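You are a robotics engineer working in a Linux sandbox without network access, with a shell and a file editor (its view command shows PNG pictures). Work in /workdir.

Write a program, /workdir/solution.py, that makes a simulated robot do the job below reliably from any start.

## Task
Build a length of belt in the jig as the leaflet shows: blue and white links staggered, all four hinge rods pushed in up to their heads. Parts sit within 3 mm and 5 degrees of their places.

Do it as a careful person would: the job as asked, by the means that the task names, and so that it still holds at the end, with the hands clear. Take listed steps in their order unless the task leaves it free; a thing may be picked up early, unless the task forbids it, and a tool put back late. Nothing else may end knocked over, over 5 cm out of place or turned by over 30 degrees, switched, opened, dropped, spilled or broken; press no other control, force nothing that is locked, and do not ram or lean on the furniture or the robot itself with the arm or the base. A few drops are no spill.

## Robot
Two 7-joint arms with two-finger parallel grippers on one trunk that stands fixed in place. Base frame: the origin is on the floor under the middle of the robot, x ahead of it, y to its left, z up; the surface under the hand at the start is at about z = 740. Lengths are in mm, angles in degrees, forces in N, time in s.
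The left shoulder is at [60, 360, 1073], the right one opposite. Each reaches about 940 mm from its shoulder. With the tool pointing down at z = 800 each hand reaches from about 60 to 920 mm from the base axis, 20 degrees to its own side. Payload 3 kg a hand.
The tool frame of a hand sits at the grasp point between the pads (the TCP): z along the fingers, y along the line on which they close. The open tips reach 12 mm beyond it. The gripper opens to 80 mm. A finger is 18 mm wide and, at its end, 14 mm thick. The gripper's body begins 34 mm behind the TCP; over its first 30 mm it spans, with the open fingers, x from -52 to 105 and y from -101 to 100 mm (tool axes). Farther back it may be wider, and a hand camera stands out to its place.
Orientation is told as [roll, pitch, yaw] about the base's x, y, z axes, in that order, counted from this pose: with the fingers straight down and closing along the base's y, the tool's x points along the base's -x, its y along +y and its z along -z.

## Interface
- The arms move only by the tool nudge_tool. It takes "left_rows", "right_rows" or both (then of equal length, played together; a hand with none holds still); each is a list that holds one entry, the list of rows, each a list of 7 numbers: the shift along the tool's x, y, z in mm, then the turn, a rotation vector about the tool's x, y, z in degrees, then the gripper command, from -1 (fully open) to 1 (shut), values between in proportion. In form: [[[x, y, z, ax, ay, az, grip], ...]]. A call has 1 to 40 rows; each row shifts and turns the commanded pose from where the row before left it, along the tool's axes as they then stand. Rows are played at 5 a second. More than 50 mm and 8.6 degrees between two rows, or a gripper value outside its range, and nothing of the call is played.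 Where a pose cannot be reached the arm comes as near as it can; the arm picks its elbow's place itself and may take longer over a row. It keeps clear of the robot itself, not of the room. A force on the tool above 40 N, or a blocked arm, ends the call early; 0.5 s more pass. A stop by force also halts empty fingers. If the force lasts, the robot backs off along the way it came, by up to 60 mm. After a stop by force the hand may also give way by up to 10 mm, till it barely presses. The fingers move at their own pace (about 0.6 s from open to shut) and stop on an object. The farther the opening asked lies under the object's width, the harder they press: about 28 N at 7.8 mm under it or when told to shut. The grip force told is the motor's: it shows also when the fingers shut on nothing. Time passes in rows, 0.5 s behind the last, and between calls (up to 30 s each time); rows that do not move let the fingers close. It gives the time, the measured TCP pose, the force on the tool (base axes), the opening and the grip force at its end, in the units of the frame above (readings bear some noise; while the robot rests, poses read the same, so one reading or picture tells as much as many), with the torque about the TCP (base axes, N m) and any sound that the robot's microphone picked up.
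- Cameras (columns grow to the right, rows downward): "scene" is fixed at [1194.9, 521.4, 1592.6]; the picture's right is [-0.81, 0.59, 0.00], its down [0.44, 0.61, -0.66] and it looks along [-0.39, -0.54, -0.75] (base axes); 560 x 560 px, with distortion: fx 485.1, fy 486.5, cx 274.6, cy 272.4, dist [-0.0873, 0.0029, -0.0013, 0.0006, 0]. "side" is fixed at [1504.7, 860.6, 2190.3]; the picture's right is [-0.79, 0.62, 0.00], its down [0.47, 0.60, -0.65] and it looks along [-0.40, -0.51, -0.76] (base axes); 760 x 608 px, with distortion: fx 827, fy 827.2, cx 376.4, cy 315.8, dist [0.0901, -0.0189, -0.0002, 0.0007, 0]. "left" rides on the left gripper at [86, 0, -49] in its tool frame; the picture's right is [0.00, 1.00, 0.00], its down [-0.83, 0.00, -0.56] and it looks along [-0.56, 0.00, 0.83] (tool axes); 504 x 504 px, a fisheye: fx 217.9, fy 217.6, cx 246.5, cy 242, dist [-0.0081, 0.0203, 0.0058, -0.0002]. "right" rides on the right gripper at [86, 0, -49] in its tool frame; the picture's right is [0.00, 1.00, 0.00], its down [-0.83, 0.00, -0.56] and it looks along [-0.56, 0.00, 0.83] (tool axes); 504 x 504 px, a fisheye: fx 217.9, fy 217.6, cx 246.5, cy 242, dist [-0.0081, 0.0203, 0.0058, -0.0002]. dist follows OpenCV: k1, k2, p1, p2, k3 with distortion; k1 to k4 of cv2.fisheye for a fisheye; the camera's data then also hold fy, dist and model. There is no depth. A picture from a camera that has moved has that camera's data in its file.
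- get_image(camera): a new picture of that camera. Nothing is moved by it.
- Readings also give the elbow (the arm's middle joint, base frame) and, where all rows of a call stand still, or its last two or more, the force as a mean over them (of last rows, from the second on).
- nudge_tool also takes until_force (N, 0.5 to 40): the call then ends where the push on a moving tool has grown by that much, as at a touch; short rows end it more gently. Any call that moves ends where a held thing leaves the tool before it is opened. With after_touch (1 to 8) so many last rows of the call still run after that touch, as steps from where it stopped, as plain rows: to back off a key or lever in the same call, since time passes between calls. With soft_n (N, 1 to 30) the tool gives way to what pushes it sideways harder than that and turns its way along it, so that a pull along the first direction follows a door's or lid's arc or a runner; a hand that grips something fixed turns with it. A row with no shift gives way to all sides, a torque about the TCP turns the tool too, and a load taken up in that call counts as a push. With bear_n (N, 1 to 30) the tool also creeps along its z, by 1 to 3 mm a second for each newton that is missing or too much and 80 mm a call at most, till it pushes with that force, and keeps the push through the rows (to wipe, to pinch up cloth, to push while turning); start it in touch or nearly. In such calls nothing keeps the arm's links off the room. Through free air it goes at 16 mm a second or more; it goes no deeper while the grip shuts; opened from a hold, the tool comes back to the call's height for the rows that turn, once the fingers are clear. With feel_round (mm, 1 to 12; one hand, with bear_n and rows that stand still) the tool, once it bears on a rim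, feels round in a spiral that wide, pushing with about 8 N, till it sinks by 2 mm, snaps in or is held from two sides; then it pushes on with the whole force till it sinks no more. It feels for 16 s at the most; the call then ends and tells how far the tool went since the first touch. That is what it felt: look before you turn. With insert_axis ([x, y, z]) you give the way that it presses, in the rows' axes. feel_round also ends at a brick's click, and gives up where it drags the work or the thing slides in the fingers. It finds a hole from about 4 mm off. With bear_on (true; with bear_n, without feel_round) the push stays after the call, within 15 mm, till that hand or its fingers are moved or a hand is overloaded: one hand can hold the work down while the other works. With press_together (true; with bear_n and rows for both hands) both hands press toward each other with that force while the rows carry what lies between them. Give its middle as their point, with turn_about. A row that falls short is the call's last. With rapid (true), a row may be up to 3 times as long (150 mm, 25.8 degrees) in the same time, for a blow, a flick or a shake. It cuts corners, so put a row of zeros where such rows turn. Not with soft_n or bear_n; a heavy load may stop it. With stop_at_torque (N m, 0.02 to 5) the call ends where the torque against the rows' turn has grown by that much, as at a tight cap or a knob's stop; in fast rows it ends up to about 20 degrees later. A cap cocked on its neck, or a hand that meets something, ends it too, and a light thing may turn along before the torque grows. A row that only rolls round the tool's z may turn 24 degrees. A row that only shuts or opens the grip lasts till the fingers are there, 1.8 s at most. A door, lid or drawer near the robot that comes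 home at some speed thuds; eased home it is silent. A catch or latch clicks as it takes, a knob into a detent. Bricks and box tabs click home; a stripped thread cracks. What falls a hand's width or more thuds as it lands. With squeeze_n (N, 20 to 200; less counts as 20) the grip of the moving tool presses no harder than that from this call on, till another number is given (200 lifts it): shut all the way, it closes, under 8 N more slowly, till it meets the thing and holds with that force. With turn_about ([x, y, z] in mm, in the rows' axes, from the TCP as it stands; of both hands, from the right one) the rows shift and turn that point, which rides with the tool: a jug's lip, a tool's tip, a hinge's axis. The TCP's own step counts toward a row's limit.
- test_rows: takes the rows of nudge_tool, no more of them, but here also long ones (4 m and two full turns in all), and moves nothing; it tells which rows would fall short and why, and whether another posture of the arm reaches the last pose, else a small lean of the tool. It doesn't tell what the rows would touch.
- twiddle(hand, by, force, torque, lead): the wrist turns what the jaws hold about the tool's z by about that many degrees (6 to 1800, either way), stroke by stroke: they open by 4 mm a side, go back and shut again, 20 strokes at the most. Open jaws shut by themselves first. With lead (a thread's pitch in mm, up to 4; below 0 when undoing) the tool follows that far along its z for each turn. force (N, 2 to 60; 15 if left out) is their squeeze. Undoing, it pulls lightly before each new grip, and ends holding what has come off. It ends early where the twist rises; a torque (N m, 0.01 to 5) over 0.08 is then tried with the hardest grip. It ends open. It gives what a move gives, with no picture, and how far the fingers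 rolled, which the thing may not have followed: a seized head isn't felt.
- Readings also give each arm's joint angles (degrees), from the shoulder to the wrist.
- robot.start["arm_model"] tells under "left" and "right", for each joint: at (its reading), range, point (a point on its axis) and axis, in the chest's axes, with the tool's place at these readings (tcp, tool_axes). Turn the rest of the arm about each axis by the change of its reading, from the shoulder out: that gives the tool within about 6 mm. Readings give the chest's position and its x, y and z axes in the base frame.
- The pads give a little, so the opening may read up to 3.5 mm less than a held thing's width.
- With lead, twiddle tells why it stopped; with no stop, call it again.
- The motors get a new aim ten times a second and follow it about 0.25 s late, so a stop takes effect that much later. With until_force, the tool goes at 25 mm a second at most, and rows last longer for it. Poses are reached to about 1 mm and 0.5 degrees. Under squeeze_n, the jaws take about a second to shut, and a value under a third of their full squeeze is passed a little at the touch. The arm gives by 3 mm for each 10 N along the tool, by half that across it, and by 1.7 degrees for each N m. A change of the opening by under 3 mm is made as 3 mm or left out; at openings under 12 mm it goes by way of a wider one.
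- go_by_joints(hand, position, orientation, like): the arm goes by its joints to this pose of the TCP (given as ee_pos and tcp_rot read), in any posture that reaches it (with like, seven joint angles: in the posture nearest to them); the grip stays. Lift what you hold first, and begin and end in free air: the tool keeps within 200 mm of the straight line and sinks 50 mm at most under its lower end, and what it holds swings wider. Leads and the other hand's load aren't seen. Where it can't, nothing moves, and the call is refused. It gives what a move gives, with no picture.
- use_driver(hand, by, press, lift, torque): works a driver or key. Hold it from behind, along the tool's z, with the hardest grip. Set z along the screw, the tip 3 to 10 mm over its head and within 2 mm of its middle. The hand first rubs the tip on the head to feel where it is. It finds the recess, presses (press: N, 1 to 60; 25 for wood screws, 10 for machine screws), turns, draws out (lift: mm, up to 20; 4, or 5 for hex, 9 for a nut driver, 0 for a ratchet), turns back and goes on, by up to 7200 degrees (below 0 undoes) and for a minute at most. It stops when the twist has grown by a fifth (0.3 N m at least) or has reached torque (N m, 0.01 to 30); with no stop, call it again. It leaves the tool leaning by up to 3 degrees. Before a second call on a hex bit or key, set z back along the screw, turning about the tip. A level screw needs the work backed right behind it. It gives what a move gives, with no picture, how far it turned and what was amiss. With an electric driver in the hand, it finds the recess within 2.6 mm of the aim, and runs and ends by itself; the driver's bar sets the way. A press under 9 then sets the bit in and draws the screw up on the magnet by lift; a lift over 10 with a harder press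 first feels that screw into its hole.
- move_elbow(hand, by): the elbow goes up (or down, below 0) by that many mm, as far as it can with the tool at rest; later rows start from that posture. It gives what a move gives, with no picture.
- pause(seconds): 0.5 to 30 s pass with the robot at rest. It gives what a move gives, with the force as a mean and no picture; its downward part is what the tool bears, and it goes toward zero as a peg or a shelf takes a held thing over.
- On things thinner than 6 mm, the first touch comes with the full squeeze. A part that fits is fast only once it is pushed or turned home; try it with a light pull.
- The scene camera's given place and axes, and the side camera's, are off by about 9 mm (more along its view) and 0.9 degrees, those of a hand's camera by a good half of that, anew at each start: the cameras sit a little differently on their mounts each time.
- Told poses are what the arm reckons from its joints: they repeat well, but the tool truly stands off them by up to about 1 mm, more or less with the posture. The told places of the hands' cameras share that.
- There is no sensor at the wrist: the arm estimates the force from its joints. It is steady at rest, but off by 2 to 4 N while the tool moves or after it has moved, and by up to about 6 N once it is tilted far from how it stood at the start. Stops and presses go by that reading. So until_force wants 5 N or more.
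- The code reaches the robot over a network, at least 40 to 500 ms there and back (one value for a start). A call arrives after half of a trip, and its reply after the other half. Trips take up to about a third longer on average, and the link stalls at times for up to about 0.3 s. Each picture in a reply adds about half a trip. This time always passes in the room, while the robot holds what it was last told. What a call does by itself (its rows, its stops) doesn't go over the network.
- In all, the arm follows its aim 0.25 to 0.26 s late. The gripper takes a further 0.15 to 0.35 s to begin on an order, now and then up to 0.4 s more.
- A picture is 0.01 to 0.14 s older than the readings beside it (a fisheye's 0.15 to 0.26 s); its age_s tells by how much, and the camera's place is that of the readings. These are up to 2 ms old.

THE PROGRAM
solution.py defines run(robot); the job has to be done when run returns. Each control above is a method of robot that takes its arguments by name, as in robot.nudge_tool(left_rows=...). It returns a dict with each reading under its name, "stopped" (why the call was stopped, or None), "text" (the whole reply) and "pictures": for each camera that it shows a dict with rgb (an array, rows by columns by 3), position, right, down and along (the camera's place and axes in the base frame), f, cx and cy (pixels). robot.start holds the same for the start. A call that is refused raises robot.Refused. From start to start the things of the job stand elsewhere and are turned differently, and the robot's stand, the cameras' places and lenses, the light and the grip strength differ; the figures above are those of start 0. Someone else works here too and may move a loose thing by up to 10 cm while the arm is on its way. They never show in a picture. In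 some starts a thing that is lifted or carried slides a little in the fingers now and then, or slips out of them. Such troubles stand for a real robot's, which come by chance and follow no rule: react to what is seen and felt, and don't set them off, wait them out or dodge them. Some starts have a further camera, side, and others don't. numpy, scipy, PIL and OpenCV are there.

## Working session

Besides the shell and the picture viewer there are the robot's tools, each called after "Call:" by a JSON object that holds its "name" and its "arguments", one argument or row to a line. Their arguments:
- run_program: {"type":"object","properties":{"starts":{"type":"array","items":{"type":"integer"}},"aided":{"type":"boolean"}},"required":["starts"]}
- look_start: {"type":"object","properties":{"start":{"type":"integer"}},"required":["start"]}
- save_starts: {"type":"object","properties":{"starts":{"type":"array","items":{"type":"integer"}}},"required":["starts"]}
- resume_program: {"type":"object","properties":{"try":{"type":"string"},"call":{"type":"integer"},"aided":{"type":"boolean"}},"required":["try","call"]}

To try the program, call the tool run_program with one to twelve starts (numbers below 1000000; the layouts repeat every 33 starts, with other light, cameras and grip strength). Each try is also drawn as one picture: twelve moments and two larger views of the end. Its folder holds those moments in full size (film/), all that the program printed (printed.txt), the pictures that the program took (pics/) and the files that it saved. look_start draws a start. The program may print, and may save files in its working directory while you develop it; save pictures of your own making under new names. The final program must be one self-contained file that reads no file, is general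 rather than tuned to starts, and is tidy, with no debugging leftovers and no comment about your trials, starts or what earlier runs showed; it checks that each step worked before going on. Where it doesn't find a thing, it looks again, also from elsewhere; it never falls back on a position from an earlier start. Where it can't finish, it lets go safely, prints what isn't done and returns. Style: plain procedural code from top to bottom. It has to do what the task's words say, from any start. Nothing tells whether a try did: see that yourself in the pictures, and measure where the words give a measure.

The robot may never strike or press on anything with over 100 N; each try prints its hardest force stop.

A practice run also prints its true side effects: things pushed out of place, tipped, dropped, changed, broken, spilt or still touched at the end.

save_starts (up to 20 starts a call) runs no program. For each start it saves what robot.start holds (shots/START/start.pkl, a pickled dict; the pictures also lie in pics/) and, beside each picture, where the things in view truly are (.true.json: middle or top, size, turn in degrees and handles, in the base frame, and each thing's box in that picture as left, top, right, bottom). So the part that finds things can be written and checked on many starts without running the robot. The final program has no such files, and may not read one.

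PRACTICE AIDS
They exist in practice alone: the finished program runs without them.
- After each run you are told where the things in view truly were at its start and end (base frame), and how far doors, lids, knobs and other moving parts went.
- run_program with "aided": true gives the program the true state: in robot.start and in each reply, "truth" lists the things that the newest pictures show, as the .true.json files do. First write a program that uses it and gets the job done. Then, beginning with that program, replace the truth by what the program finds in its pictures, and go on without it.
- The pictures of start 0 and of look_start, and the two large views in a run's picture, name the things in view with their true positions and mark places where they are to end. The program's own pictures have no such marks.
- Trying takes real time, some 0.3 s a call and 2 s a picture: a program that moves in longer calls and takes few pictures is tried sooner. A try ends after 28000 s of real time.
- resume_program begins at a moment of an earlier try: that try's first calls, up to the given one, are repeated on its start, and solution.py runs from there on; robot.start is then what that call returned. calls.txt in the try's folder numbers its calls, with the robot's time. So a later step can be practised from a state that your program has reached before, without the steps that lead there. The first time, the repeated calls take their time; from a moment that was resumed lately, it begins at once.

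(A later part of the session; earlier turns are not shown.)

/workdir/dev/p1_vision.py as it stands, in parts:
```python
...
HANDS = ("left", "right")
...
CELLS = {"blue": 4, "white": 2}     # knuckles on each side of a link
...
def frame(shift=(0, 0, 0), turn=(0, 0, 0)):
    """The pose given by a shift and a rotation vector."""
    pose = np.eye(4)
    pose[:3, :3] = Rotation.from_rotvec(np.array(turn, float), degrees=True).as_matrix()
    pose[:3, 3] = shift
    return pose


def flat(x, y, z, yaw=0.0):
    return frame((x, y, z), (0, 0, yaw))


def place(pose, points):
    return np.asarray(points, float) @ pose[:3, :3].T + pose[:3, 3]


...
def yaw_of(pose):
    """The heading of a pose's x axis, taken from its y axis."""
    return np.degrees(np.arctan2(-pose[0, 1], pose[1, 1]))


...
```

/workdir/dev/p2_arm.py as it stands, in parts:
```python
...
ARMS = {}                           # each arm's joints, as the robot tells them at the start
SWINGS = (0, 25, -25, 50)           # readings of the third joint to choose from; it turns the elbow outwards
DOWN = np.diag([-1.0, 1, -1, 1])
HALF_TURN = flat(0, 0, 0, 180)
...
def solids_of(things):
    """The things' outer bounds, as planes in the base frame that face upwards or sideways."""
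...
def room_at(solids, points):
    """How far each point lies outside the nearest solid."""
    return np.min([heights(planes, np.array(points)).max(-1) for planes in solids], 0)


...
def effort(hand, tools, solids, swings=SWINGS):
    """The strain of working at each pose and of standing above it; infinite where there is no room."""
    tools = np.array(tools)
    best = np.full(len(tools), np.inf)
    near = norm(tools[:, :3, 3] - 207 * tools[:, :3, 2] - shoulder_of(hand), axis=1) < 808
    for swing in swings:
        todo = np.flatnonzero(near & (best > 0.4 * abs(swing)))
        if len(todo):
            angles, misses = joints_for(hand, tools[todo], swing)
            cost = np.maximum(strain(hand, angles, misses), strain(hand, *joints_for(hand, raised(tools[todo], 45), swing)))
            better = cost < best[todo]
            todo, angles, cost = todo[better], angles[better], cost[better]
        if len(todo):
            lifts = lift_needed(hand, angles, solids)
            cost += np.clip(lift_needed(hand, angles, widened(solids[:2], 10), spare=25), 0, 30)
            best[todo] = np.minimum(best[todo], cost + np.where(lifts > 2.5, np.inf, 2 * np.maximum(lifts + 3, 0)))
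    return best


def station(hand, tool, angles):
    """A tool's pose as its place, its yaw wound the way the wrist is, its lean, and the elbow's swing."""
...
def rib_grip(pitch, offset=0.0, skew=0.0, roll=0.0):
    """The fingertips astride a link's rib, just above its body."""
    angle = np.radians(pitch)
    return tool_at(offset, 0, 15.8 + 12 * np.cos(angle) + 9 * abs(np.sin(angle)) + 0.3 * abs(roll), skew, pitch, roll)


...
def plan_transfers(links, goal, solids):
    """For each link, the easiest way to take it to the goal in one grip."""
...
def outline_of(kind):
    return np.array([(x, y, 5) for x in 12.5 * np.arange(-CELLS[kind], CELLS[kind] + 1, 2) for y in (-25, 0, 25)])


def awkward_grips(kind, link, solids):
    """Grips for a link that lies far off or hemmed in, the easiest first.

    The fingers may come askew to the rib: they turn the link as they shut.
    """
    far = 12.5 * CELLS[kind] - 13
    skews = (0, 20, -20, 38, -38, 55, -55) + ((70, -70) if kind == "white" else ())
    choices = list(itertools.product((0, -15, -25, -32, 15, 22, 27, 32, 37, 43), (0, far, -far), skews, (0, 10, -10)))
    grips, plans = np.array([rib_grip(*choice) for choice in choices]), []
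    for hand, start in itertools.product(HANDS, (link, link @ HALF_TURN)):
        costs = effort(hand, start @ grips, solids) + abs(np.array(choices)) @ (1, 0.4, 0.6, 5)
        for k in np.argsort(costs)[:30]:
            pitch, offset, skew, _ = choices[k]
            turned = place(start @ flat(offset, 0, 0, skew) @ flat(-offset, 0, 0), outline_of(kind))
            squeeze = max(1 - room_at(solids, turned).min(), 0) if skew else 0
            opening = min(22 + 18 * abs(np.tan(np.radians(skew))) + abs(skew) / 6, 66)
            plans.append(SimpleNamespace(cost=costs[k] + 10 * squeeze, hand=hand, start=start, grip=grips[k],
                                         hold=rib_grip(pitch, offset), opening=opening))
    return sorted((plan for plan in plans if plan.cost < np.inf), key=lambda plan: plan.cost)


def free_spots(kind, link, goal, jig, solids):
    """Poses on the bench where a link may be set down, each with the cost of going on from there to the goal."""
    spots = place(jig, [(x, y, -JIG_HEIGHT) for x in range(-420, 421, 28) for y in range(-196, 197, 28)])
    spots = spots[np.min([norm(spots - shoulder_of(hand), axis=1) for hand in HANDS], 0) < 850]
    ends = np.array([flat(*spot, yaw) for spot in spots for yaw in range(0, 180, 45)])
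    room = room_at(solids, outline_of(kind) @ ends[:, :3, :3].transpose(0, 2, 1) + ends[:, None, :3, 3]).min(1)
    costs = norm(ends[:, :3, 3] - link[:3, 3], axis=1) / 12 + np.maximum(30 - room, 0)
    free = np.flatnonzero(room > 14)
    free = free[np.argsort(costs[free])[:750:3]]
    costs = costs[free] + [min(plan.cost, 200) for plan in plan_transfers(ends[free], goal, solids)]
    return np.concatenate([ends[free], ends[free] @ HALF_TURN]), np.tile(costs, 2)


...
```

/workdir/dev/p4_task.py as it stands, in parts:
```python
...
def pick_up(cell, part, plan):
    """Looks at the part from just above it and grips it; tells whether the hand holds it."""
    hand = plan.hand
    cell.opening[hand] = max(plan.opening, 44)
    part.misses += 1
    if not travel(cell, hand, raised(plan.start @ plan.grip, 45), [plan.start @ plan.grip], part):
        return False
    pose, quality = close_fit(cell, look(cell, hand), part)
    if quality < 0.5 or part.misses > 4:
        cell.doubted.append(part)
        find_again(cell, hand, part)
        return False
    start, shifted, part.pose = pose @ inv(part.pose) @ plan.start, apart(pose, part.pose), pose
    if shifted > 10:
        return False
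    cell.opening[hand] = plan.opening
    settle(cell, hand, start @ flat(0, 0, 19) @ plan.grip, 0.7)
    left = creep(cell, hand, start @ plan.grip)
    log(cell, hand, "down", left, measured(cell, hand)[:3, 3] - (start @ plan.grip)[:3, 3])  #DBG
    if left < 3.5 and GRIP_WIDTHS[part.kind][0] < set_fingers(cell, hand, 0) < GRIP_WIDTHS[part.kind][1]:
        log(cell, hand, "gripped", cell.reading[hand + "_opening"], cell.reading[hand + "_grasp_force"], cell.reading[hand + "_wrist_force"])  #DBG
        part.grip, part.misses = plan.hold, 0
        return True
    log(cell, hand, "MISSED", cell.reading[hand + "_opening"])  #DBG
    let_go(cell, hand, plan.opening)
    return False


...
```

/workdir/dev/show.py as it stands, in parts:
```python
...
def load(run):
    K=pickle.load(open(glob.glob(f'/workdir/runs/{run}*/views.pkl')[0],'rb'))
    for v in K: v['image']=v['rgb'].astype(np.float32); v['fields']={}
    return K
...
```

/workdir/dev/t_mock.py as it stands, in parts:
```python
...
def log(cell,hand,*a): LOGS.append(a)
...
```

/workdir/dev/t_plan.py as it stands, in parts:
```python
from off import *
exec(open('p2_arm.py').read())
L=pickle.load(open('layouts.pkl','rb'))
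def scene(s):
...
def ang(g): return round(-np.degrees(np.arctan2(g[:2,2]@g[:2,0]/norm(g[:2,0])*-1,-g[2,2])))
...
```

```bash
cd /workdir/dev; python3 - <<'E'
import re
s=open('p2_arm.py').read()
s=s.replace('''SWINGS = (0, 25''','''MISSED = []                         # poses of the tool at which a grip has failed
SWINGS = (0, 25''',1)
s=s.replace('''            best[todo] = np.minimum(best[todo], cost + np.where(lifts > 2.5, np.inf, 2 * np.maximum(lifts + 3, 0)))
    return best
''','''            best[todo] = np.minimum(best[todo], cost + np.where(lifts > 2.5, np.inf, 2 * np.maximum(lifts + 3, 0)))
    for tool in MISSED:
        best += 40 * np.exp(-((((tools - tool) * (4, 4, 4, 0.1)) ** 2).sum((1, 2))))
    return best
''',1)
old=s[s.index('def awkward_grips'):s.index('def free_spots')]
new='''def fingers_of(opening):
    """Points on the outside of the two fingers, in the tool's frame."""
    return np.array([(x, side * (opening / 2 + y), z) for x in (-9, 9) for side in (-1, 1)
                     for y, z in ((0, 12), (14, 12), (15, -8), (29, -23))])


def awkward_grips(kind, link, solids):
    """Grips for a link that lies far off or hemmed in, the easiest first.

    The fingers may come askew to the rib: they turn the link as they shut.
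    """
    far = 12.5 * CELLS[kind] - 13
    skews = (0, 20, -20, 38, -38, 55, -55) + ((70, -70) if kind == "white" else ())
    pitches = (0, -15, -25, -32, 15, 22, 27, 32, 37, 43)
    choices = list(itertools.product(pitches, (0, far, -far), skews, (0, 10, -10)))
    choices += itertools.product((0, 8, -8, 15, -15), (0, far, -far), skews[:3], (5, -5, 15, -15, 20, -20))
    openings = [min(22 + 18 * abs(np.tan(np.radians(skew))) + abs(skew) / 6, 66) for _, _, skew, _ in choices]
    grips, plans = np.array([rib_grip(*choice) for choice in choices]), []
    fingers = np.array([place(grip, fingers_of(opening)) for grip, opening in zip(grips, openings)])
    for hand, start in itertools.product(HANDS, (link, link @ HALF_TURN)):
        room = room_at(solids, place(start, fingers)).min(1)
        costs = effort(hand, start @ grips, solids) + abs(np.array(choices)) @ (1, 0.4, 0.6, 5)
        costs += np.where(room < 1, np.inf, 5 * np.maximum(5 - room, 0))
        for k in np.argsort(costs)[:30]:
            pitch, offset, skew, _ = choices[k]
            turned = place(start @ flat(offset, 0, 0, skew) @ flat(-offset, 0, 0), outline_of(kind))
            squeeze = max(1 - room_at(solids, turned).min(), 0) if skew else 0
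            plans.append(SimpleNamespace(cost=costs[k] + 10 * squeeze, hand=hand, start=start, grip=grips[k],
                                         hold=rib_grip(pitch, offset), opening=openings[k]))
    return sorted((plan for plan in plans if plan.cost < np.inf), key=lambda plan: plan.cost)


'''
s=s.replace(old,new)
open('p2_arm.py','w').write(s)
s=open('p4_task.py').read()
s=s.replace('''    log(cell, hand, "MISSED", cell.reading[hand + "_opening"])  #DBG
''','''    log(cell, hand, "MISSED", cell.reading[hand + "_opening"])  #DBG
    MISSED.append(start @ plan.grip)
''',1)
open('p4_task.py','w').write(s)
E
cat t_plan.py | head -60; cat t_mock.py | head -120; grep -n "PLAN\|MISSED\|down" /workdir/runs/012_start69/log.txt | head -40
```

```text
from off import *
exec(open('p2_arm.py').read())
L=pickle.load(open('layouts.pkl','rb'))
def scene(s):
    T=truth(s); jig,leaf=L[s]; jig=flat(*jig[:2,3],770,yaw_of(jig))
    d=pickle.load(open(f'/workdir/shots/{s}/start.pkl','rb'))
    for h in HANDS: ARMS[h]=read_arm(d,h)
    t=[t for t in T if 'leaflet' in t['name']]
    if t:
        t=t[0]; yaw=t['yaw']+(180 if abs(wrap(t['yaw']-yaw_of(jig)))>90 else 0); leaf=flat(*t['centre'][:2],740,yaw)@flat(0,-96.5,0)
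    links=[('blue' if 'long' in t['name'] else 'white',flat(*t['centre'][:2],740,t['yaw'])) for t in T if 'link' in t['name']]
    rods=[('rod',flat(*t['centre'],t['yaw'])@flat(74,0,0)) for t in T if t['name']=='hinge rod']
    return jig,leaf,links,rods
def ang(g): return round(-np.degrees(np.arctan2(g[:2,2]@g[:2,0]/norm(g[:2,0])*-1,-g[2,2])))
if __name__=='__main__':
  for s in map(int,sys.argv[1:]) if sys.argv[1:] else range(33):
    t0=time.time(); jig,leaf,links,rods=scene(s); fixed=[('jig',jig),('leaflet',leaf)]+rods+[('rest',p) for k,p in rods]; out=[]
    def fetch(i,goal):
        kind=links[i][0]; f=plan_fetch(kind,links[i][1],goal,jig,solids_of(fixed+links[:i]+links[i+1:]))
        if f.cost==np.inf: return 'FAIL'+str(np.round(links[i][1][:2,3]))
        links[i]=(kind,f.end)
        return f'F[{f.cost:.0f} {kind[0]}{f.hand[0]} p{ang(f.grip)} o{f.grip[0,3]:.0f} s{yaw_of(f.grip):.0f} r{np.degrees(f.grip[2,1]):.0f} d{norm(f.end[:3,3]-f.start[:3,3]):.0f}]'
    for i,(k,p) in enumerate(links):
        if plan_transfers([p],p,solids_of(fixed+links))[0].cost>140: out.append(fetch(i,jig))
    for kind,x,y in LINK_PLACES:
        goal=jig@flat(x,y,0); sol=solids_of(fixed+links); I=[i for i,(k,p) in enumerate(links) if k==kind]
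        if not I: out.append('?'); continue
        p,i=min(zip(plan_transfers([links[i][1] for i in I],goal,sol),I),key=lambda e:e[0].cost); txt=''
        if p.cost>plan_transfers([goal],goal,sol)[0].cost+50:
            txt=fetch(i,goal); p=plan_transfers([links[i][1]],goal,solids_of(fixed+links))[0]
        out.append(txt+((f'{p.hand[0]}{ang(p.grip)}:{p.cost:.0f}' if p.cost>35 or txt else '.') if p.cost<np.inf else 'X'))
        links.pop(i); fixed.append((kind,goal))
    out.append('|')
    for y in HINGES:
        hinge=jig@flat(ROD_HOME,y,7); sol=solids_of(fixed)
        ps=[plan_rod(p,hinge,sol) for k,p in rods]; i=int(np.argmin([p.cost for p in ps])); p=ps[i]; rods.pop(i)
        q=plan_push(hinge,20,sol,p.hand); out.append(f'{p.hand[0]}{ang(p.grip)}r{p.roll}:{p.cost:.0f}/{q.hand[0]}{q.cost:.0f}' if p.cost>25 or q.cost>0 else '.')
    print(s,' '.join(out),f'{time.time()-t0:.0f}s',flush=True)
from t_plan import *
for p in ('p3_robot','p4_task'): exec(open(p+'.py').read())
np.set_printoptions(precision=0,suppress=True,linewidth=220)
LOGS=[]; V=True
def log(cell,hand,*a): LOGS.append(a)
def mark(*a): pass
def keep(*a): pass
def rows_ik(h,Ts,q):
    q=np.array(q,float); Q=[]; M=[]
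    for T in Ts:
        for it in range(12):
            now,P,A=chain(h,q[None]); e=np.r_[T[:3,3]-now[0,:3,3],300*Rotation.from_matrix(T[:3,:3]@now[0,:3,:3].T).as_rotvec()]
            if norm(e)<.2: break
            J=np.hstack([np.cross(A[0],now[0,:3,3]-P[0]),300*A[0]]).T
            q=np.clip(q+np.degrees(J.T@np.linalg.solve(J@J.T+30*np.eye(6),e)),*ARMS[h].limits)
        Q.append(q.copy()); M.append(norm(e))
    return np.array(Q),np.array(M)
class Mock:
    class Refused(Exception): pass
    def __init__(s,n):
        s.start=pickle.load(open(f'/workdir/shots/{n}/start.pkl','rb')); s.r={k:v for k,v in s.start.items() if k!='pictures'}; s.r.update(stopped=None,text='')
        s.T={h:toolpose(s.r,h) for h in HANDS}; s.held=0; s.n=0; s.worst=(-99,); s.bad=[]; s.cell=None; s.t=0
    def set(s,h,T,q):
        s.T[h]=T; s.r=dict(s.r); s.r[h+'_ee_pos']=list(T[:3,3]); s.r[h+'_tcp_rot']=list(Rotation.from_matrix((T@DOWN)[:3,:3]).as_euler('xyz',degrees=True)); s.r[h+'_joint angles']=list(q); return s.r
    def check(s,h,Q,what):
        tools,joints,axes=chain(h,Q); j,al,ac,rad=ARM_BALLS.T; axes[:,::2]*=-SIDE[h]
        P=np.hstack([joints[:,j]+al[:,None]*axes[:,j]+ac[:,None]*axes[:,j+1],HAND_POINTS@tools[:,:3,:3].transpose(0,2,1)+tools[:,None,:3,3]])
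        D=np.r_[rad,np.zeros(len(HAND_POINTS))]-room_at(s.hard,P); l=D.max()+2; what=what+str(D.max(0).argmax())
        if l>0 and V: print('   !!',what,round(l),h,'from',s.T[h][:3,3],Q[0],'->',chain(h,Q)[0][-1][:3,3],Q[-1],'\n      ',[x for x in LOGS if x[0].startswith('PLAN')][-1:],[x for x in LOGS if x[0]=='travel'][-1])
        if l>s.worst[0]: s.worst=(round(l,1),what,s.T[h][:3,3].round())
    def nudge_tool(s,**k):
        h='left' if 'left_rows' in k else 'right'; T=s.T[h]; Ts=[]
        for r in k[h+'_rows'][0]:
            assert norm(r[:3])<=50 and norm(r[3:6])<=8.6; T=T@frame(r[:3],r[3:6]); Ts.append(T)
        q,m=rows_ik(h,Ts,s.r[h+'_joint angles']); s.check(h,q,'rows'); s.t+=.7+.2*len(Ts)
        if m.max()>2 and V: print('   miss',m,q[0],q[-1],[x for x in LOGS if x[0].startswith('PLAN')][-1:],LOGS[-1])
        if m.max()>2: s.bad.append(('rows miss',round(m.max()),T[:3,3].round()))
        s.set(h,T,q[-1]); s.r[h+'_opening']=max((1-r[6])*40,s.held); return s.r
    def go_by_joints(s,hand,position,orientation,like):
        T=frame(position); T[:3,:3]=Rotation.from_euler('xyz',orientation,degrees=True).as_matrix(); T=T@DOWN; s.n+=1
        e=apart(chain(hand,np.array([like]))[0][0],T); q0=np.array(s.r[hand+'_joint angles']); s.t+=1.3+abs(q0-like).max()/45
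        if e>2: s.bad.append(('go miss',round(e),np.round(position)))
        s.check(hand,np.linspace(q0,like,30),'go'); return s.set(hand,T,like)
def look(cell,hand): return {'tool':measured(cell,hand),'hand':hand}
def close_fit(cell,view,part):
    cell.robot.held=11 if part.kind=='rod' else 5.3; return part.pose,1
def see_in_hand(*a): return True
def jig_in(cell,*a): return cell.jig
def seated(*a): return True
def measure_rod(cell,hand,y): cell.gaps[y]=-1; return True
lg=let_go
def let_go(cell,hand,o): cell.robot.held=0; lg(cell,hand,o)
pr=push_rod
def push_rod(cell,*a): cell.robot.held=0; pr(cell,*a)
def get_bearings(cell):
    for h in HANDS:
        for o in OVERVIEWS[:2]: overview(cell,h,*o)
    cell.jig,cell.leaflet=jig,leaf
    [look_at(cell, hand, cell.jig[:3, 3], 150, twist) for hand in HANDS[::-1] for twist in (60, -40, -140)]
    cell.loose=[SimpleNamespace(kind=k,pose=p,score=1,misses=0) for k,p in links+rods]; cell.rests=[('rest',p) for k,p in rods]
    if s%8==0:
        for h in HANDS:
            for o in OVERVIEWS[2:]: overview(cell,h,*o)
    return True
for s in map(int,sys.argv[1:]):
    t0=time.time(); jig,leaf,links,rods=scene(s); R=Mock(s); R.hard=solids_of([('leaflet',leaf),('jig',jig)]); LOGS.clear(); run(R)
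    tr=[l for l in LOGS if l[0]=='travel']
    print(s,'travels',len(tr),'strides',R.n,'sim',round(R.t),'worst',R.worst,'maxrows',max(l[4] for l in tr),'bad',R.bad[:4],f'{time.time()-t0:.0f}s',flush=True)
70:77s c52 #10 r PLAN 0 blue [531.7 -33.0 740.0] cost 234.83 [8.3 -24.1 37.4] 0.00 to [631.7 -231.9 740.0]
80:116s c63 #11 r down 10.03 [-0.2 0.4 10.0]
81:116s c63 #11 r MISSED 43.90
82:119s c65 #11 r PLAN 0 blue [532.2 -33.4 740.0] cost 227.08 [8.3 -24.1 37.4] 0.00 to [631.7 -231.9 740.0]
88:130s c71 #12 r down 9.05 [-0.5 0.4 9.0]
89:130s c71 #12 r MISSED 43.90
90:134s c73 #12 r PLAN 0 blue [532.2 -33.3 740.0] cost 229.16 [8.3 -24.1 37.4] 0.00 to [631.7 -231.9 740.0]
96:144s c79 #13 r down 10.73 [0.1 0.2 10.7]
97:144s c79 #13 r MISSED 43.90
98:147s c81 #13 r PLAN 0 blue [532.2 -33.5 740.0] cost 227.67 [8.3 -24.1 37.4] 0.00 to [631.7 -231.9 740.0]
104:158s c87 #14 r down 10.75 [-0.3 0.7 10.7]
105:158s c87 #14 r MISSED 43.90
106:162s c89 #14 r PLAN 0 blue [532.5 -33.5 740.0] cost 226.81 [8.3 -24.1 37.4] 0.00 to [631.7 -231.9 740.0]
146:258s c153 #26 r PLAN 0 blue [535.3 -57.3 740.0] cost 101.64 [10.0 0.0 0.0] 0.00 to [575.8 -175.7 740.0]
151:269s c158 #27 r PLAN 0 blue [532.0 -33.6 740.0] cost 227.49 [8.3 -24.1 37.4] 0.00 to [631.7 -231.9 740.0]
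157:283s c164 #28 r down 10.52 [-0.0 0.1 10.5]
158:283s c164 #28 r MISSED 44.10
159:286s c166 #28 r PLAN 0 blue [532.1 -33.4 740.0] cost 228.10 [8.3 -24.1 37.4] 0.00 to [631.7 -231.9 740.0]
165:299s c172 #29 r down 9.88 [-0.2 1.0 9.8]
166:299s c172 #29 r MISSED 43.90
167:302s c174 #29 r PLAN 0 blue [532.3 -33.6 740.0] cost 226.44 [8.3 -24.1 37.4] 0.00 to [631.7 -231.9 740.0]
173:314s c180 #30 r down 9.05 [-0.2 0.6 9.0]
174:314s c180 #30 r MISSED 43.90
175:318s c182 #30 r PLAN 0 blue [532.2 -33.2 740.0] cost 229.78 [8.3 -24.1 37.4] 0.00 to [631.7 -231.9 740.0]
215:416s c246 #42 r PLAN 0 blue [534.9 -58.1 740.0] cost 101.80 [10.0 0.0 0.0] 0.00 to [575.8 -175.7 740.0]
220:427s c251 #43 r PLAN 0 blue [532.1 -33.6 740.0] cost 227.56 [8.3 -24.1 37.4] 0.00 to [631.7 -231.9 740.0]
226:440s c257 #44 r down 10.66 [-0.1 0.9 10.6]
227:440s c257 #44 r MISSED 43.90
228:444s c259 #44 r PLAN 0 blue [532.3 -33.6 740.0] cost 226.17 [8.3 -24.1 37.4] 0.00 to [631.7 -231.9 740.0]
234:456s c265 #45 r down 8.90 [-0.5 1.1 8.8]
235:456s c265 #45 r MISSED 44.10
236:459s c267 #45 r PLAN 0 blue [532.2 -33.4 740.0] cost 228.09 [8.3 -24.1 37.4] 0.00 to [631.7 -231.9 740.0]
242:471s c273 #46 r down 10.93 [-0.0 0.1 10.9]
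243:471s c273 #46 r MISSED 44.10
244:474s c275 #46 r PLAN 0 blue [532.3 -33.4 740.0] cost 227.88 [8.3 -24.1 37.4] 0.00 to [631.7 -231.9 740.0]
284:570s c339 #58 r PLAN 0 blue [534.8 -57.4 740.0] cost 102.45 [10.0 0.0 0.0] 0.00 to [575.8 -175.7 740.0]
289:581s c344 #59 r PLAN 0 blue [531.9 -33.8 740.0] cost 224.79 [8.3 -24.1 37.4] 0.00 to [631.7 -231.9 740.0]
295:595s c350 #60 r down 12.03 [0.1 0.1 12.0]
296:595s c350 #60 r MISSED 43.90
297:598s c352 #60 r PLAN 0 blue [532.5 -33.7 740.0] cost 225.21 [8.3 -24.1 37.4] 0.00 to [631.7 -231.9 740.0]
```

```bash
cd /workdir/dev; cat > t_awk.py <<'E'
from t_plan import *
rng=np.random.default_rng(0)
for s in map(int,sys.argv[1:]):
    jig,leaf,links,rods=scene(s); fixed=[('jig',jig),('leaflet',leaf)]+rods+[('rest',p) for k,p in rods]
    for i,(k,p) in enumerate(links):
        c=plan_transfers([p],p,solids_of(fixed+links))[0].cost
        if c>140:
            print(s,k,p[:2,3].round(),'in jig',place(inv(jig),p[:3,3]).round(),round(yaw_of(inv(jig)@p)),'leaf',place(inv(jig),leaf[:3,3]).round())
            for rep in range(4):
                lf=leaf@flat(*(rng.normal(0,2.5,2)*(rep>0)),0,rng.normal(0,.4)*(rep>0)); t0=time.time()
                pl=awkward_grips(k,p@flat(*(rng.normal(0,1,2)*(rep>0)),0),solids_of([fixed[0],('leaflet',lf)]+fixed[2:]+links[:i]+links[i+1:]))
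                print('    ',len(pl),[f'{f.cost:.0f} {f.hand[0]} p{ang(f.grip)} o{f.grip[0,3]:.0f} s{yaw_of(f.grip):.0f} r{np.degrees(np.arcsin(f.grip[2,1])):.0f}' for f in pl[:4]],f'{time.time()-t0:.1f}s')
E
python3 t_awk.py $(seq 0 32)
```

```text
0 white [869. -91.] in jig [ -60. -213.  -30.] -175 leaf [ 31. 209. -30.]
     60 ['78 r p-32 o0 s-55 r0', '81 r p-32 o-12 s-55 r0', '84 r p-32 o-12 s-38 r0', '86 r p-32 o12 s-55 r0'] 0.4s
     60 ['77 r p-32 o0 s-55 r0', '79 r p-32 o-12 s-38 r0', '81 r p-32 o-12 s-55 r0', '84 r p-25 o-12 s-55 r0'] 0.5s
     60 ['77 r p-32 o0 s-55 r0', '79 r p-32 o-12 s-38 r0', '81 r p-32 o-12 s-55 r0', '82 r p-32 o0 s-38 r0'] 0.5s
     60 ['79 r p-32 o0 s-55 r0', '82 r p-32 o-12 s-55 r0', '87 r p-32 o0 s-70 r0', '87 r p32 o0 s-70 r0'] 0.4s
0 blue [ 516. -154.] in jig [-122.  140.  -30.] 3 leaf [ 31. 209. -30.]
     120 ['33 l p0 o0 s55 r0', '33 l p0 o0 s-55 r0', '48 l p-15 o0 s55 r0', '48 l p15 o0 s-55 r0'] 2.3s
     120 ['33 l p0 o0 s55 r0', '36 l p0 o0 s-55 r0', '48 l p-15 o0 s55 r0', '48 l p15 o0 s-55 r0'] 2.2s
     120 ['33 l p0 o0 s55 r0', '34 l p0 o0 s-55 r0', '48 l p-15 o0 s55 r0', '48 l p15 o0 s-55 r0'] 2.2s
     120 ['40 l p0 o0 s55 r0', '48 l p0 o0 s-55 r0', '55 l p-15 o0 s55 r0', '55 l p15 o0 s55 r0'] 2.2s
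1 white [809.  52.] in jig [-19. 164. -30.] 3 leaf [120. 216. -30.]
     100 ['48 l p-15 o0 s55 r0', '53 l p-15 o-12 s55 r0', '53 l p-15 o12 s55 r0', '56 l p15 o0 s55 r0'] 0.9s
     100 ['48 l p-15 o0 s55 r0', '53 l p-15 o-12 s55 r0', '53 l p-15 o12 s55 r0', '56 l p15 o0 s55 r0'] 0.9s
     101 ['48 l p-15 o0 s55 r0', '53 l p-15 o-12 s55 r0', '53 l p-15 o12 s55 r0', '56 l p15 o0 s55 r0'] 1.0s
     100 ['48 l p-15 o0 s55 r0', '53 l p-15 o-12 s55 r0', '53 l p-15 o12 s55 r0', '56 l p15 o0 s55 r0'] 0.9s
3 blue [532. -33.] in jig [-55. 118. -30.] 4 leaf [ 12. 182. -30.]
     100 ['399 l p0 o37 s-55 r0', '407 l p-15 o37 s-20 r-10', '407 r p15 o-37 s-20 r10', '408 l p15 o-37 s-20 r10'] 2.4s
     108 ['398 l p0 o37 s-55 r0', '406 l p0 o-37 s-55 r0', '411 l p15 o-37 s-38 r0', '411 l p-15 o37 s-38 r0'] 2.4s
     106 ['387 l p-15 o37 s-20 r-10', '387 r p15 o-37 s-20 r10', '388 l p15 o-37 s-20 r10', '390 r p0 o-37 s-20 r15'] 2.4s
     83 ['395 l p-15 o37 s-20 r-10', '395 r p15 o-37 s-20 r10', '395 l p-8 o37 s-20 r-15', '395 r p8 o-37 s-20 r15'] 2.4s
7 white [872.  -5.] in jig [  15. -206.  -30.] 169 leaf [ 16. 180. -30.]
     3 ['187 l p43 o12 s70 r0', '230 l p42 o12 s70 r10', '239 l p42 o12 s70 r-10'] 0.3s
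     2 ['199 l p43 o12 s70 r0', '237 l p42 o12 s70 r10'] 0.3s
     3 ['187 l p43 o12 s70 r0', '228 l p42 o12 s70 r10', '240 l p42 o12 s70 r-10'] 0.3s
     5 ['181 l p43 o12 s70 r0', '216 l p42 o12 s55 r-10', '219 l p42 o12 s70 r10', '225 l p36 o12 s55 r-10'] 0.4s
9 blue [846.  -3.] in jig [ -78. -177.  -30.] -41 leaf [ 32. 194. -30.]
     62 ['44 r p-15 o-37 s-0 r0', '44 r p-25 o-37 s-0 r0', '49 r p-15 o-37 s-20 r0', '53 r p15 o37 s-20 r0'] 0.5s
     64 ['41 r p-15 o-37 s-0 r0', '44 r p-25 o-37 s-0 r0', '47 r p-15 o-37 s-20 r0', '51 r p15 o37 s-20 r0'] 0.5s
     64 ['44 r p-15 o-37 s-0 r0', '44 r p-25 o-37 s-0 r0', '49 r p-15 o-37 s-20 r0', '53 r p15 o37 s-20 r0'] 0.4s
     64 ['44 r p-15 o-37 s-0 r0', '44 r p-25 o-37 s-0 r0', '50 r p-15 o-37 s-20 r0', '53 r p15 o37 s-20 r0'] 0.4s
16 white [876. -43.] in jig [ -65. -174.  -30.] 176 leaf [-24. 181. -30.]
     33 ['126 r p37 o12 s-55 r0', '143 r p37 o12 s-70 r0', '144 r p32 o12 s-55 r0', '147 r p43 o12 s-55 r0'] 0.4s
     33 ['125 r p37 o12 s-55 r0', '142 r p37 o12 s-70 r0', '143 r p32 o12 s-55 r0', '147 r p43 o12 s-55 r0'] 0.4s
     34 ['125 r p37 o12 s-55 r0', '142 r p37 o12 s-70 r0', '143 r p32 o12 s-55 r0', '147 r p43 o12 s-55 r0'] 0.4s
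     30 ['131 r p37 o12 s-55 r0', '148 r p43 o12 s-55 r0', '152 r p37 o12 s-70 r0', '159 r p32 o12 s-55 r0'] 0.3s
17 blue [860. -88.] in jig [  46. -207.  -30.] 171 leaf [-62. 159. -30.]
     60 ['60 r p-32 o-37 s-20 r0', '64 r p-32 o0 s-38 r0', '65 r p37 o37 s-20 r0', '66 r p-25 o-37 s-20 r0'] 0.4s
     60 ['63 r p-32 o-37 s-20 r0', '65 r p37 o37 s-20 r0', '67 r p-32 o0 s-38 r0', '70 r p-25 o-37 s-20 r0'] 0.4s
     60 ['61 r p-32 o-37 s-20 r0', '65 r p-32 o0 s-38 r0', '65 r p37 o37 s-20 r0', '67 r p-25 o-37 s-20 r0'] 0.4s
     60 ['59 r p-32 o-37 s-20 r0', '62 r p-32 o0 s-38 r0', '62 r p-25 o-37 s-20 r0', '65 r p37 o37 s-20 r0'] 0.4s
17 blue [ 899. -267.] in jig [-133. -246.  -30.] -161 leaf [-62. 159. -30.]
     60 ['72 r p-32 o0 s55 r0', '72 r p32 o0 s55 r0', '75 r p27 o0 s55 r0', '76 r p37 o0 s55 r0'] 0.3s
     60 ['74 r p-32 o0 s55 r0', '74 r p32 o0 s55 r0', '78 r p37 o0 s55 r0', '78 r p27 o0 s55 r0'] 0.4s
     60 ['73 r p-32 o0 s55 r0', '73 r p32 o0 s55 r0', '77 r p27 o0 s55 r0', '77 r p37 o0 s55 r0'] 0.3s
     60 ['71 r p-32 o0 s55 r0', '71 r p32 o0 s55 r0', '74 r p27 o0 s55 r0', '75 r p37 o0 s55 r0'] 0.3s
18 blue [832. -46.] in jig [  36. -171.  -30.] 60 leaf [ 33. 226. -30.]
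     119 ['39 r p22 o37 s-0 r0', '39 l p22 o37 s-0 r0', '40 r p27 o0 s20 r0', '40 l p-25 o-37 s-0 r0'] 0.6s
     120 ['38 l p22 o37 s-0 r0', '39 r p22 o37 s-0 r0', '40 r p27 o0 s20 r0', '40 l p-25 o-37 s-0 r0'] 0.6s
     120 ['39 r p22 o37 s-0 r0', '39 l p22 o37 s-0 r0', '40 r p27 o0 s20 r0', '40 l p-25 o-37 s-0 r0'] 0.6s
     118 ['39 r p22 o37 s-0 r0', '40 r p27 o0 s20 r0', '40 l p-25 o-37 s-0 r0', '40 l p22 o37 s-0 r0'] 0.6s
19 white [ 882. -485.] in jig [415. 142. -30.] 154 leaf [ 32. 170. -30.]
     60 ['49 r p-25 o0 s-38 r0', '52 r p-32 o0 s-20 r0', '53 r p-25 o-12 s-38 r0', '54 r p37 o0 s-20 r0'] 0.4s
     60 ['49 r p-25 o0 s-38 r0', '51 r p-32 o0 s-20 r0', '52 r p-25 o0 s-20 r0', '53 r p-25 o-12 s-20 r0'] 0.4s
     60 ['50 r p-25 o0 s-38 r0', '52 r p-32 o0 s-20 r0', '53 r p-25 o-12 s-38 r0', '54 r p37 o0 s-20 r0'] 0.4s
     60 ['48 r p-25 o0 s-38 r0', '49 r p-25 o0 s-20 r0', '49 r p-32 o0 s-20 r0', '51 r p-25 o-12 s-20 r0'] 0.4s
20 blue [783.  80.] in jig [-49. 153. -30.] -21 leaf [ 24. 210. -30.]
     120 ['25 l p0 o0 s-38 r0', '34 l p0 o0 s-55 r0', '38 l p15 o0 s-38 r0', '38 l p-15 o0 s-38 r0'] 1.0s
     120 ['32 l p0 o0 s-38 r0', '34 l p0 o0 s-55 r0', '38 l p22 o0 s-20 r0', '39 l p15 o0 s-20 r0'] 1.0s
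     120 ['46 l p0 o0 s-55 r0', '47 l p0 o0 s-38 r0', '49 l p22 o0 s-20 r0', '52 l p27 o0 s-20 r0'] 1.0s
     118 ['55 l p22 o0 s-20 r0', '57 l p27 o0 s-20 r0', '60 l p0 o0 s-55 r0', '63 l p15 o0 s-20 r5'] 1.0s
22 white [919. 287.] in jig [-255.  285.  -30.] 52 leaf [130. 203. -30.]
     60 ['46 l p-32 o-12 s-0 r0', '50 l p-25 o-12 s20 r0', '50 l p-32 o-12 s20 r0', '51 l p-32 o0 s20 r0'] 0.3s
     60 ['45 l p-32 o-12 s-0 r0', '49 l p-25 o-12 s20 r0', '50 l p-32 o0 s20 r0', '50 l p-32 o-12 s20 r0'] 0.3s
     60 ['45 l p-32 o-12 s-0 r0', '50 l p-25 o-12 s20 r0', '50 l p-32 o-12 s20 r0', '51 l p-32 o0 s20 r0'] 0.3s
     60 ['46 l p-32 o-12 s-0 r0', '51 l p-32 o-12 s20 r0', '51 l p-25 o-12 s20 r0', '52 l p-32 o0 s20 r0'] 0.3s
23 white [ 456. -394.] in jig [-267.  205.  -30.] -103 leaf [ 37. 158. -30.]
     60 ['39 r p27 o0 s-20 r0', '42 r p-25 o-12 s-20 r0', '44 r p27 o12 s-20 r0', '44 r p32 o0 s-20 r0'] 1.8s
     60 ['38 r p0 o12 s-20 r0', '38 r p0 o-12 s-20 r0', '39 r p27 o0 s-20 r0', '42 r p-25 o-12 s-20 r0'] 1.8s
     60 ['38 r p0 o12 s-20 r0', '38 r p0 o-12 s-20 r0', '38 r p-25 o0 s-20 r0', '39 r p27 o0 s-20 r0'] 1.8s
     60 ['41 r p27 o0 s-20 r0', '42 r p-25 o-12 s-20 r0', '44 r p27 o12 s-20 r0', '44 r p32 o0 s-20 r0'] 1.8s
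24 white [ 873. -143.] in jig [-165. -206.  -30.] 179 leaf [-84. 218. -30.]
     60 ['57 r p-32 o0 s-38 r0', '60 r p-25 o0 s-55 r0', '61 r p-25 o-12 s-38 r0', '61 r p-32 o-12 s-38 r0'] 0.4s
     60 ['58 r p-32 o0 s-38 r0', '60 r p-25 o0 s-55 r0', '62 r p-32 o-12 s-38 r0', '64 r p-25 o-12 s-55 r0'] 0.4s
     60 ['57 r p-32 o0 s-38 r0', '60 r p-25 o0 s-55 r0', '60 r p-25 o-12 s-38 r0', '61 r p-32 o-12 s-38 r0'] 0.4s
     60 ['58 r p-32 o0 s-38 r0', '61 r p-25 o0 s-55 r0', '62 r p-32 o-12 s-38 r0', '64 r p-25 o-12 s-55 r0'] 0.4s
25 blue [ 532. -120.] in jig [-140.  123.  -30.] -3 leaf [-51. 186. -30.]
     120 ['33 l p0 o0 s-55 r0', '33 l p0 o0 s55 r0', '33 l p0 o0 s-55 r0', '35 l p0 o0 s38 r0'] 2.0s
     120 ['33 l p0 o0 s55 r0', '33 l p0 o0 s-55 r0', '33 l p0 o0 s-55 r0', '36 l p0 o0 s38 r0'] 2.1s
     120 ['33 l p0 o0 s55 r0', '33 l p0 o0 s-55 r0', '36 l p0 o0 s-55 r0', '39 l p15 o0 s38 r0'] 2.2s
     120 ['33 l p0 o0 s55 r0', '33 l p0 o0 s-55 r0', '34 l p0 o0 s-55 r0', '38 l p15 o0 s38 r0'] 2.2s
25 white [854. 125.] in jig [ 102. -200.  -30.] -19 leaf [-51. 186. -30.]
     60 ['59 l p22 o0 s-55 r0', '60 l p-25 o0 s55 r0', '60 l p27 o0 s-55 r0', '63 l p22 o12 s-55 r0'] 0.5s
     60 ['59 l p22 o0 s-55 r0', '60 l p27 o0 s-55 r0', '60 l p-25 o0 s55 r0', '64 l p-25 o12 s55 r0'] 0.5s
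     60 ['58 l p22 o0 s-55 r0', '59 l p-25 o0 s55 r0', '60 l p27 o0 s-55 r0', '63 l p22 o12 s-55 r0'] 0.5s
     60 ['60 l p27 o0 s-55 r0', '62 l p22 o0 s-55 r0', '64 l p-25 o0 s55 r0', '64 l p22 o0 s-70 r0'] 0.5s
26 white [873. 207.] in jig [ 184. -215.  -30.] -20 leaf [-43. 200. -30.]
     60 ['50 l p22 o0 s-38 r0', '50 l p-25 o0 s-38 r0', '51 l p27 o0 s-38 r0', '54 l p22 o12 s-38 r0'] 0.4s
     60 ['49 l p22 o0 s-38 r0', '50 l p-25 o0 s-38 r0', '51 l p27 o0 s-38 r0', '53 l p22 o12 s-38 r0'] 0.4s
     60 ['49 l p22 o0 s-38 r0', '49 l p-25 o0 s-38 r0', '51 l p27 o0 s-38 r0', '53 l p22 o12 s-38 r0'] 0.4s
     60 ['49 l p22 o0 s-38 r0', '50 l p-25 o0 s-38 r0', '51 l p27 o0 s-38 r0', '53 l p22 o12 s-38 r0'] 0.4s
27 white [888.  59.] in jig [ 69. 147. -30.] 114 leaf [ -0. 214. -30.]
     3 ['153 l p27 o12 s-38 r10', '159 l p27 o12 s-55 r-10', '191 l p27 o12 s-70 r-10'] 0.3s
     4 ['110 l p27 o12 s-38 r0', '148 l p27 o12 s-38 r10', '154 l p27 o12 s-55 r-10', '186 l p27 o12 s-70 r-10'] 0.3s
     3 ['165 l p27 o12 s-38 r10', '168 l p27 o12 s-55 r-10', '200 l p27 o12 s-70 r-10'] 0.3s
     4 ['114 l p27 o12 s-38 r0', '150 l p27 o12 s-38 r10', '156 l p27 o12 s-55 r-10', '188 l p27 o12 s-70 r-10'] 0.3s
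30 blue [913. 224.] in jig [-233.  227.  -30.] -72 leaf [130. 120. -30.]
     60 ['39 l p22 o37 s-0 r0', '40 l p-25 o-37 s-0 r0', '42 l p27 o37 s-0 r0', '47 l p32 o37 s-0 r0'] 0.3s
     60 ['40 l p22 o37 s-0 r0', '41 l p-25 o-37 s-0 r0', '42 l p27 o37 s-0 r0', '47 l p32 o37 s-0 r0'] 0.3s
     60 ['39 l p22 o37 s-0 r0', '40 l p-25 o-37 s-0 r0', '42 l p27 o37 s-0 r0', '47 l p32 o37 s-0 r0'] 0.3s
     60 ['39 l p22 o37 s-0 r0', '40 l p-25 o-37 s-0 r0', '42 l p27 o37 s-0 r0', '47 l p32 o37 s-0 r0'] 0.3s
31 blue [ 556. -160.] in jig [-29. 157. -30.] 172 leaf [-38. 217. -30.]
     120 ['33 l p0 o0 s-55 r0', '36 l p0 o0 s-38 r0', '36 l p0 o0 s-38 r0', '38 l p-15 o0 s-38 r0'] 2.2s
     120 ['33 l p0 o0 s-55 r0', '38 l p-15 o0 s-38 r0', '38 l p15 o0 s-38 r0', '38 r p15 o0 s-38 r0'] 2.3s
     120 ['31 l p0 o0 s-38 r0', '31 l p0 o0 s-38 r0', '33 l p0 o0 s-55 r0', '38 l p-15 o0 s-38 r0'] 2.2s
     120 ['33 l p0 o0 s-55 r0', '38 l p0 o0 s-38 r0', '38 l p0 o0 s-38 r0', '38 l p-15 o0 s-38 r0'] 2.2s
```

```bash
cd /workdir/dev; grep -n "leaflet\|calibrated" /workdir/runs/012_start69/log.txt | head; n=$(grep -n "gripped" /workdir/runs/012_start69/log.txt | head -1 | cut -d: -f1); sed -n "$((n-22)),$((n+14))p" /workdir/runs/012_start69/log.txt; cat show.py; python3 - <<'E'
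import json,glob
for t in json.load(open(glob.glob('/workdir/shots/3/pics/*scene.true.json')[0])) if isinstance(json.load(open(glob.glob('/workdir/shots/3/pics/*scene.true.json')[0])),list) else []:
    print(t)
E
```

```text
14:31s c23 #4  jig [666.4 10.3 769.3] 89.98 0.69 leaflet [466.4 28.4 740.0] 93.48 0.41
43:77s c52 #10  calibrated [6.8 -5.8 -2.9 -0.1 0.1 0.2 -2.5 1.3 0.6 -0.3 -0.2 -0.0 660.3 20.0 89.8] rms 1.38
56:77s c52 #10  calibrated [6.6 -5.9 -2.9 -0.1 0.1 0.2 -2.5 1.3 0.7 -0.3 -0.2 -0.1 660.3 20.1 89.9] rms 0.70
57:77s c52 #10  leaflet [468.3 34.7 740.0] 92.87 0.63
1359s c809 #139 r PLAN 0 blue [531.8 -33.5 740.0] cost 228.26 [8.3 -24.1 37.4] 0.00 to [631.7 -231.9 740.0]
1359s c809 #139 r travel [531.8 -33.5 815.5] 132.25 rows 10 top 815.80 swing 0 lift 0 berth 16
1367s c811 #139 r   stride 0 9 9 [-0.3 -0.3 0.2] [-2.4 -0.1 2.6 0.3 -1.9 -1.0 1.1] 
1368s c813 #140 r close blue [532.3 -33.6 740.0] 94.13 moved 0.49 0.84 aslant [0.1 0.2 -0.3] [-0.3 0.0 0.0] 0.83
1370s c814 #140 r settled 0 [-0.6 0.1 0.1] [-0.2 -0.3 0.0] aim [0.0 -0.0 0.0]
1372s c815 #140 r STOP stopped in row 7 (right hand): the force on the tool changed by as muc [531.5 -33.4 779.0] [532.3 -33.6 770.5] [-0.8, 0.5, -0.5]
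1372s c815 #140 r down 8.56 [-0.8 0.2 8.5]
1372s c815 #140 r MISSED 43.90
1376s c817 #140 r PLAN 0 blue [532.3 -33.6 740.0] cost 225.94 [8.3 -24.1 37.4] 0.00 to [631.7 -231.9 740.0]
1376s c817 #140 r travel [532.3 -33.6 815.5] 132.13 rows 2 top 824.00 swing 0 lift 0 berth 16
1382s c819 #140 r   stride 0 1 1 [0.1 -0.2 0.2] [-3.6 -0.1 3.8 0.3 -2.6 -1.1 1.4] 
1384s c821 #141 r close blue [532.5 -33.6 740.0] 94.18 moved 0.21 0.80 aslant [0.3 0.4 -0.5] [-0.3 0.0 0.0] 0.83
1386s c822 #141 r settled 0 [-0.2 -0.2 -0.2] [-0.1 -0.3 0.1] aim [0.0 0.0 0.0]
1388s c823 #141 r STOP stopped in row 6 (right hand): the force on the tool changed by as muc [532.2 -33.4 780.8] [532.5 -33.6 770.5] [-1.4, -1.9, 1.6]
1388s c823 #141 r down 10.33 [-0.3 0.2 10.3]
1388s c823 #141 r MISSED 43.90
1391s c825 #141 r PLAN 0 blue [532.5 -33.6 740.0] cost 112.98 [10.0 0.0 0.0] 0.00 to [575.9 -147.7 740.0]
1391s c825 #141 r travel [532.5 -33.6 815.8] 94.18 rows 10 top 825.80 swing 0 lift 0 berth 16
1399s c827 #141 r   stride 0 9 9 [-0.6 0.0 0.0] [-1.0 0.1 1.2 -0.0 -1.0 -0.0 1.0] 
1400s c829 #142 r close blue [531.8 -33.5 740.0] 94.27 moved 0.72 0.83 aslant [0.2 -0.1 -0.3] [-0.5 -0.2 -0.0] 0.83
1402s c830 #142 r settled 0 [0.0 -0.4 0.5] [-0.1 -0.0 -0.2] aim [0.0 -0.0 0.0]
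1404s c831 #142 r down 0.25 [0.0 -0.2 -0.2]
1406s c832 #142 r gripped 5.20 37.40 [-0.8, -1.0, 7.1]
1406s c832 #142 r travel [575.9 -147.7 803.8] 90.00 rows 7 top 820.78 swing 0 lift 0 berth 16
1409s c834 #142 r   stride 0 2 6 [0.6 0.2 0.3] [0.7 0.1 -0.7 -0.3 0.7 0.3 -0.4] 
1410s c835 #142 r   stride 2 6 6 [0.4 -0.2 0.4] [-1.5 0.0 1.4 -0.0 -1.3 -0.1 0.7] 
1412s c837 #143 r in hand blue [0.3 -0.8 -2.5] [-1.4 -0.2 -0.2] 0.74 0.74
1413s c838 #143 r settled 0 [-0.0 -0.1 0.1] [-0.2 -0.0 -0.0] aim [0.0 0.0 0.0]
1415s c839 #143 r set down blue [576.3 -147.4 740.0] [-167.6 83.7 -30.0]
1419s c841 #143 l PLAN 0 blue [615.9 224.1 740.0] cost 13.24 [0.0 0.0 0.0] 0.00 to [717.3 -5.1 770.0]
1419s c841 #143 r travel [430.0 -500.0 1070.0] 15.00 rows 21 top 1070.00 swing 0 lift 0 berth 16
1424s c843 #143 r   stride 0 16 20 [-0.1 -0.2 0.2] [1.2 0.1 -1.2 -0.1 -0.3 0.1 0.0] 
1425s c844 #143 r   stride 16 20 20 [-0.1 -0.7 0.0] [-0.0 -0.0 -0.1 0.0 0.2 -0.2 -0.2] 
1426s c845 #143 l travel [615.9 224.1 812.8] 178.12 rows 22 top 1070.00 swing 0 lift 0 berth 16
1431s c847 #143 l   stride 0 16 21 [0.5 -0.6 -0.4] [-2.5 0.1 2.4 -0.3 -1.3 0.4 0.7] 
1433s c848 #143 l   stride 16 21 21 [-0.3 -0.2 0.1] [0.7 -0.1 -0.7 0.2 0.3 -0.1 -0.4] 
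1434s c850 #144 l close blue [615.9 223.9 740.0] 178.04 moved 0.19 0.76 aslant [0.3 -0.0 -0.6] [0.0 0.1 -0.0] 0.80
from off import *
def load(run):
    K=pickle.load(open(glob.glob(f'/workdir/runs/{run}*/views.pkl')[0],'rb'))
    for v in K: v['image']=v['rgb'].astype(np.float32); v['fields']={}
    return K
def crop(img,v,sc,c=None,r=130):
    if c is None: return img
    u=pixels(v,place(inv(v['eye']),c)); x,y=(503-u[0])*sc,(503-u[1])*sc
    x=int(np.clip(x,r*sc,(504-r)*sc)); y=int(np.clip(y,r*sc,(504-r)*sc))
    return img[y-r*sc:y+r*sc,x-r*sc:x+r*sc]
if __name__=='__main__':
    K=load(sys.argv[1]); mode=sys.argv[2]; ims=[]
    for n in map(int,sys.argv[3:]):
        v=K[n-1]
        if mode=='raw': im=draw(v,[],1)
        elif mode=='full': im=draw(v,v['marks'],1)
        else: im=crop(draw(v,v['marks'] if mode=='zoom' else [],2),v,2,v['marks'][0][1][:3,3] if v['marks'] else v['tool'][:3,3])
        im=im.copy(); cv2.putText(im,str(n),(5,20),0,.7,(0,0,255),2); ims.append(im)
    mont(ims,min(3,len(ims)),'/workdir/v/s.png')
```

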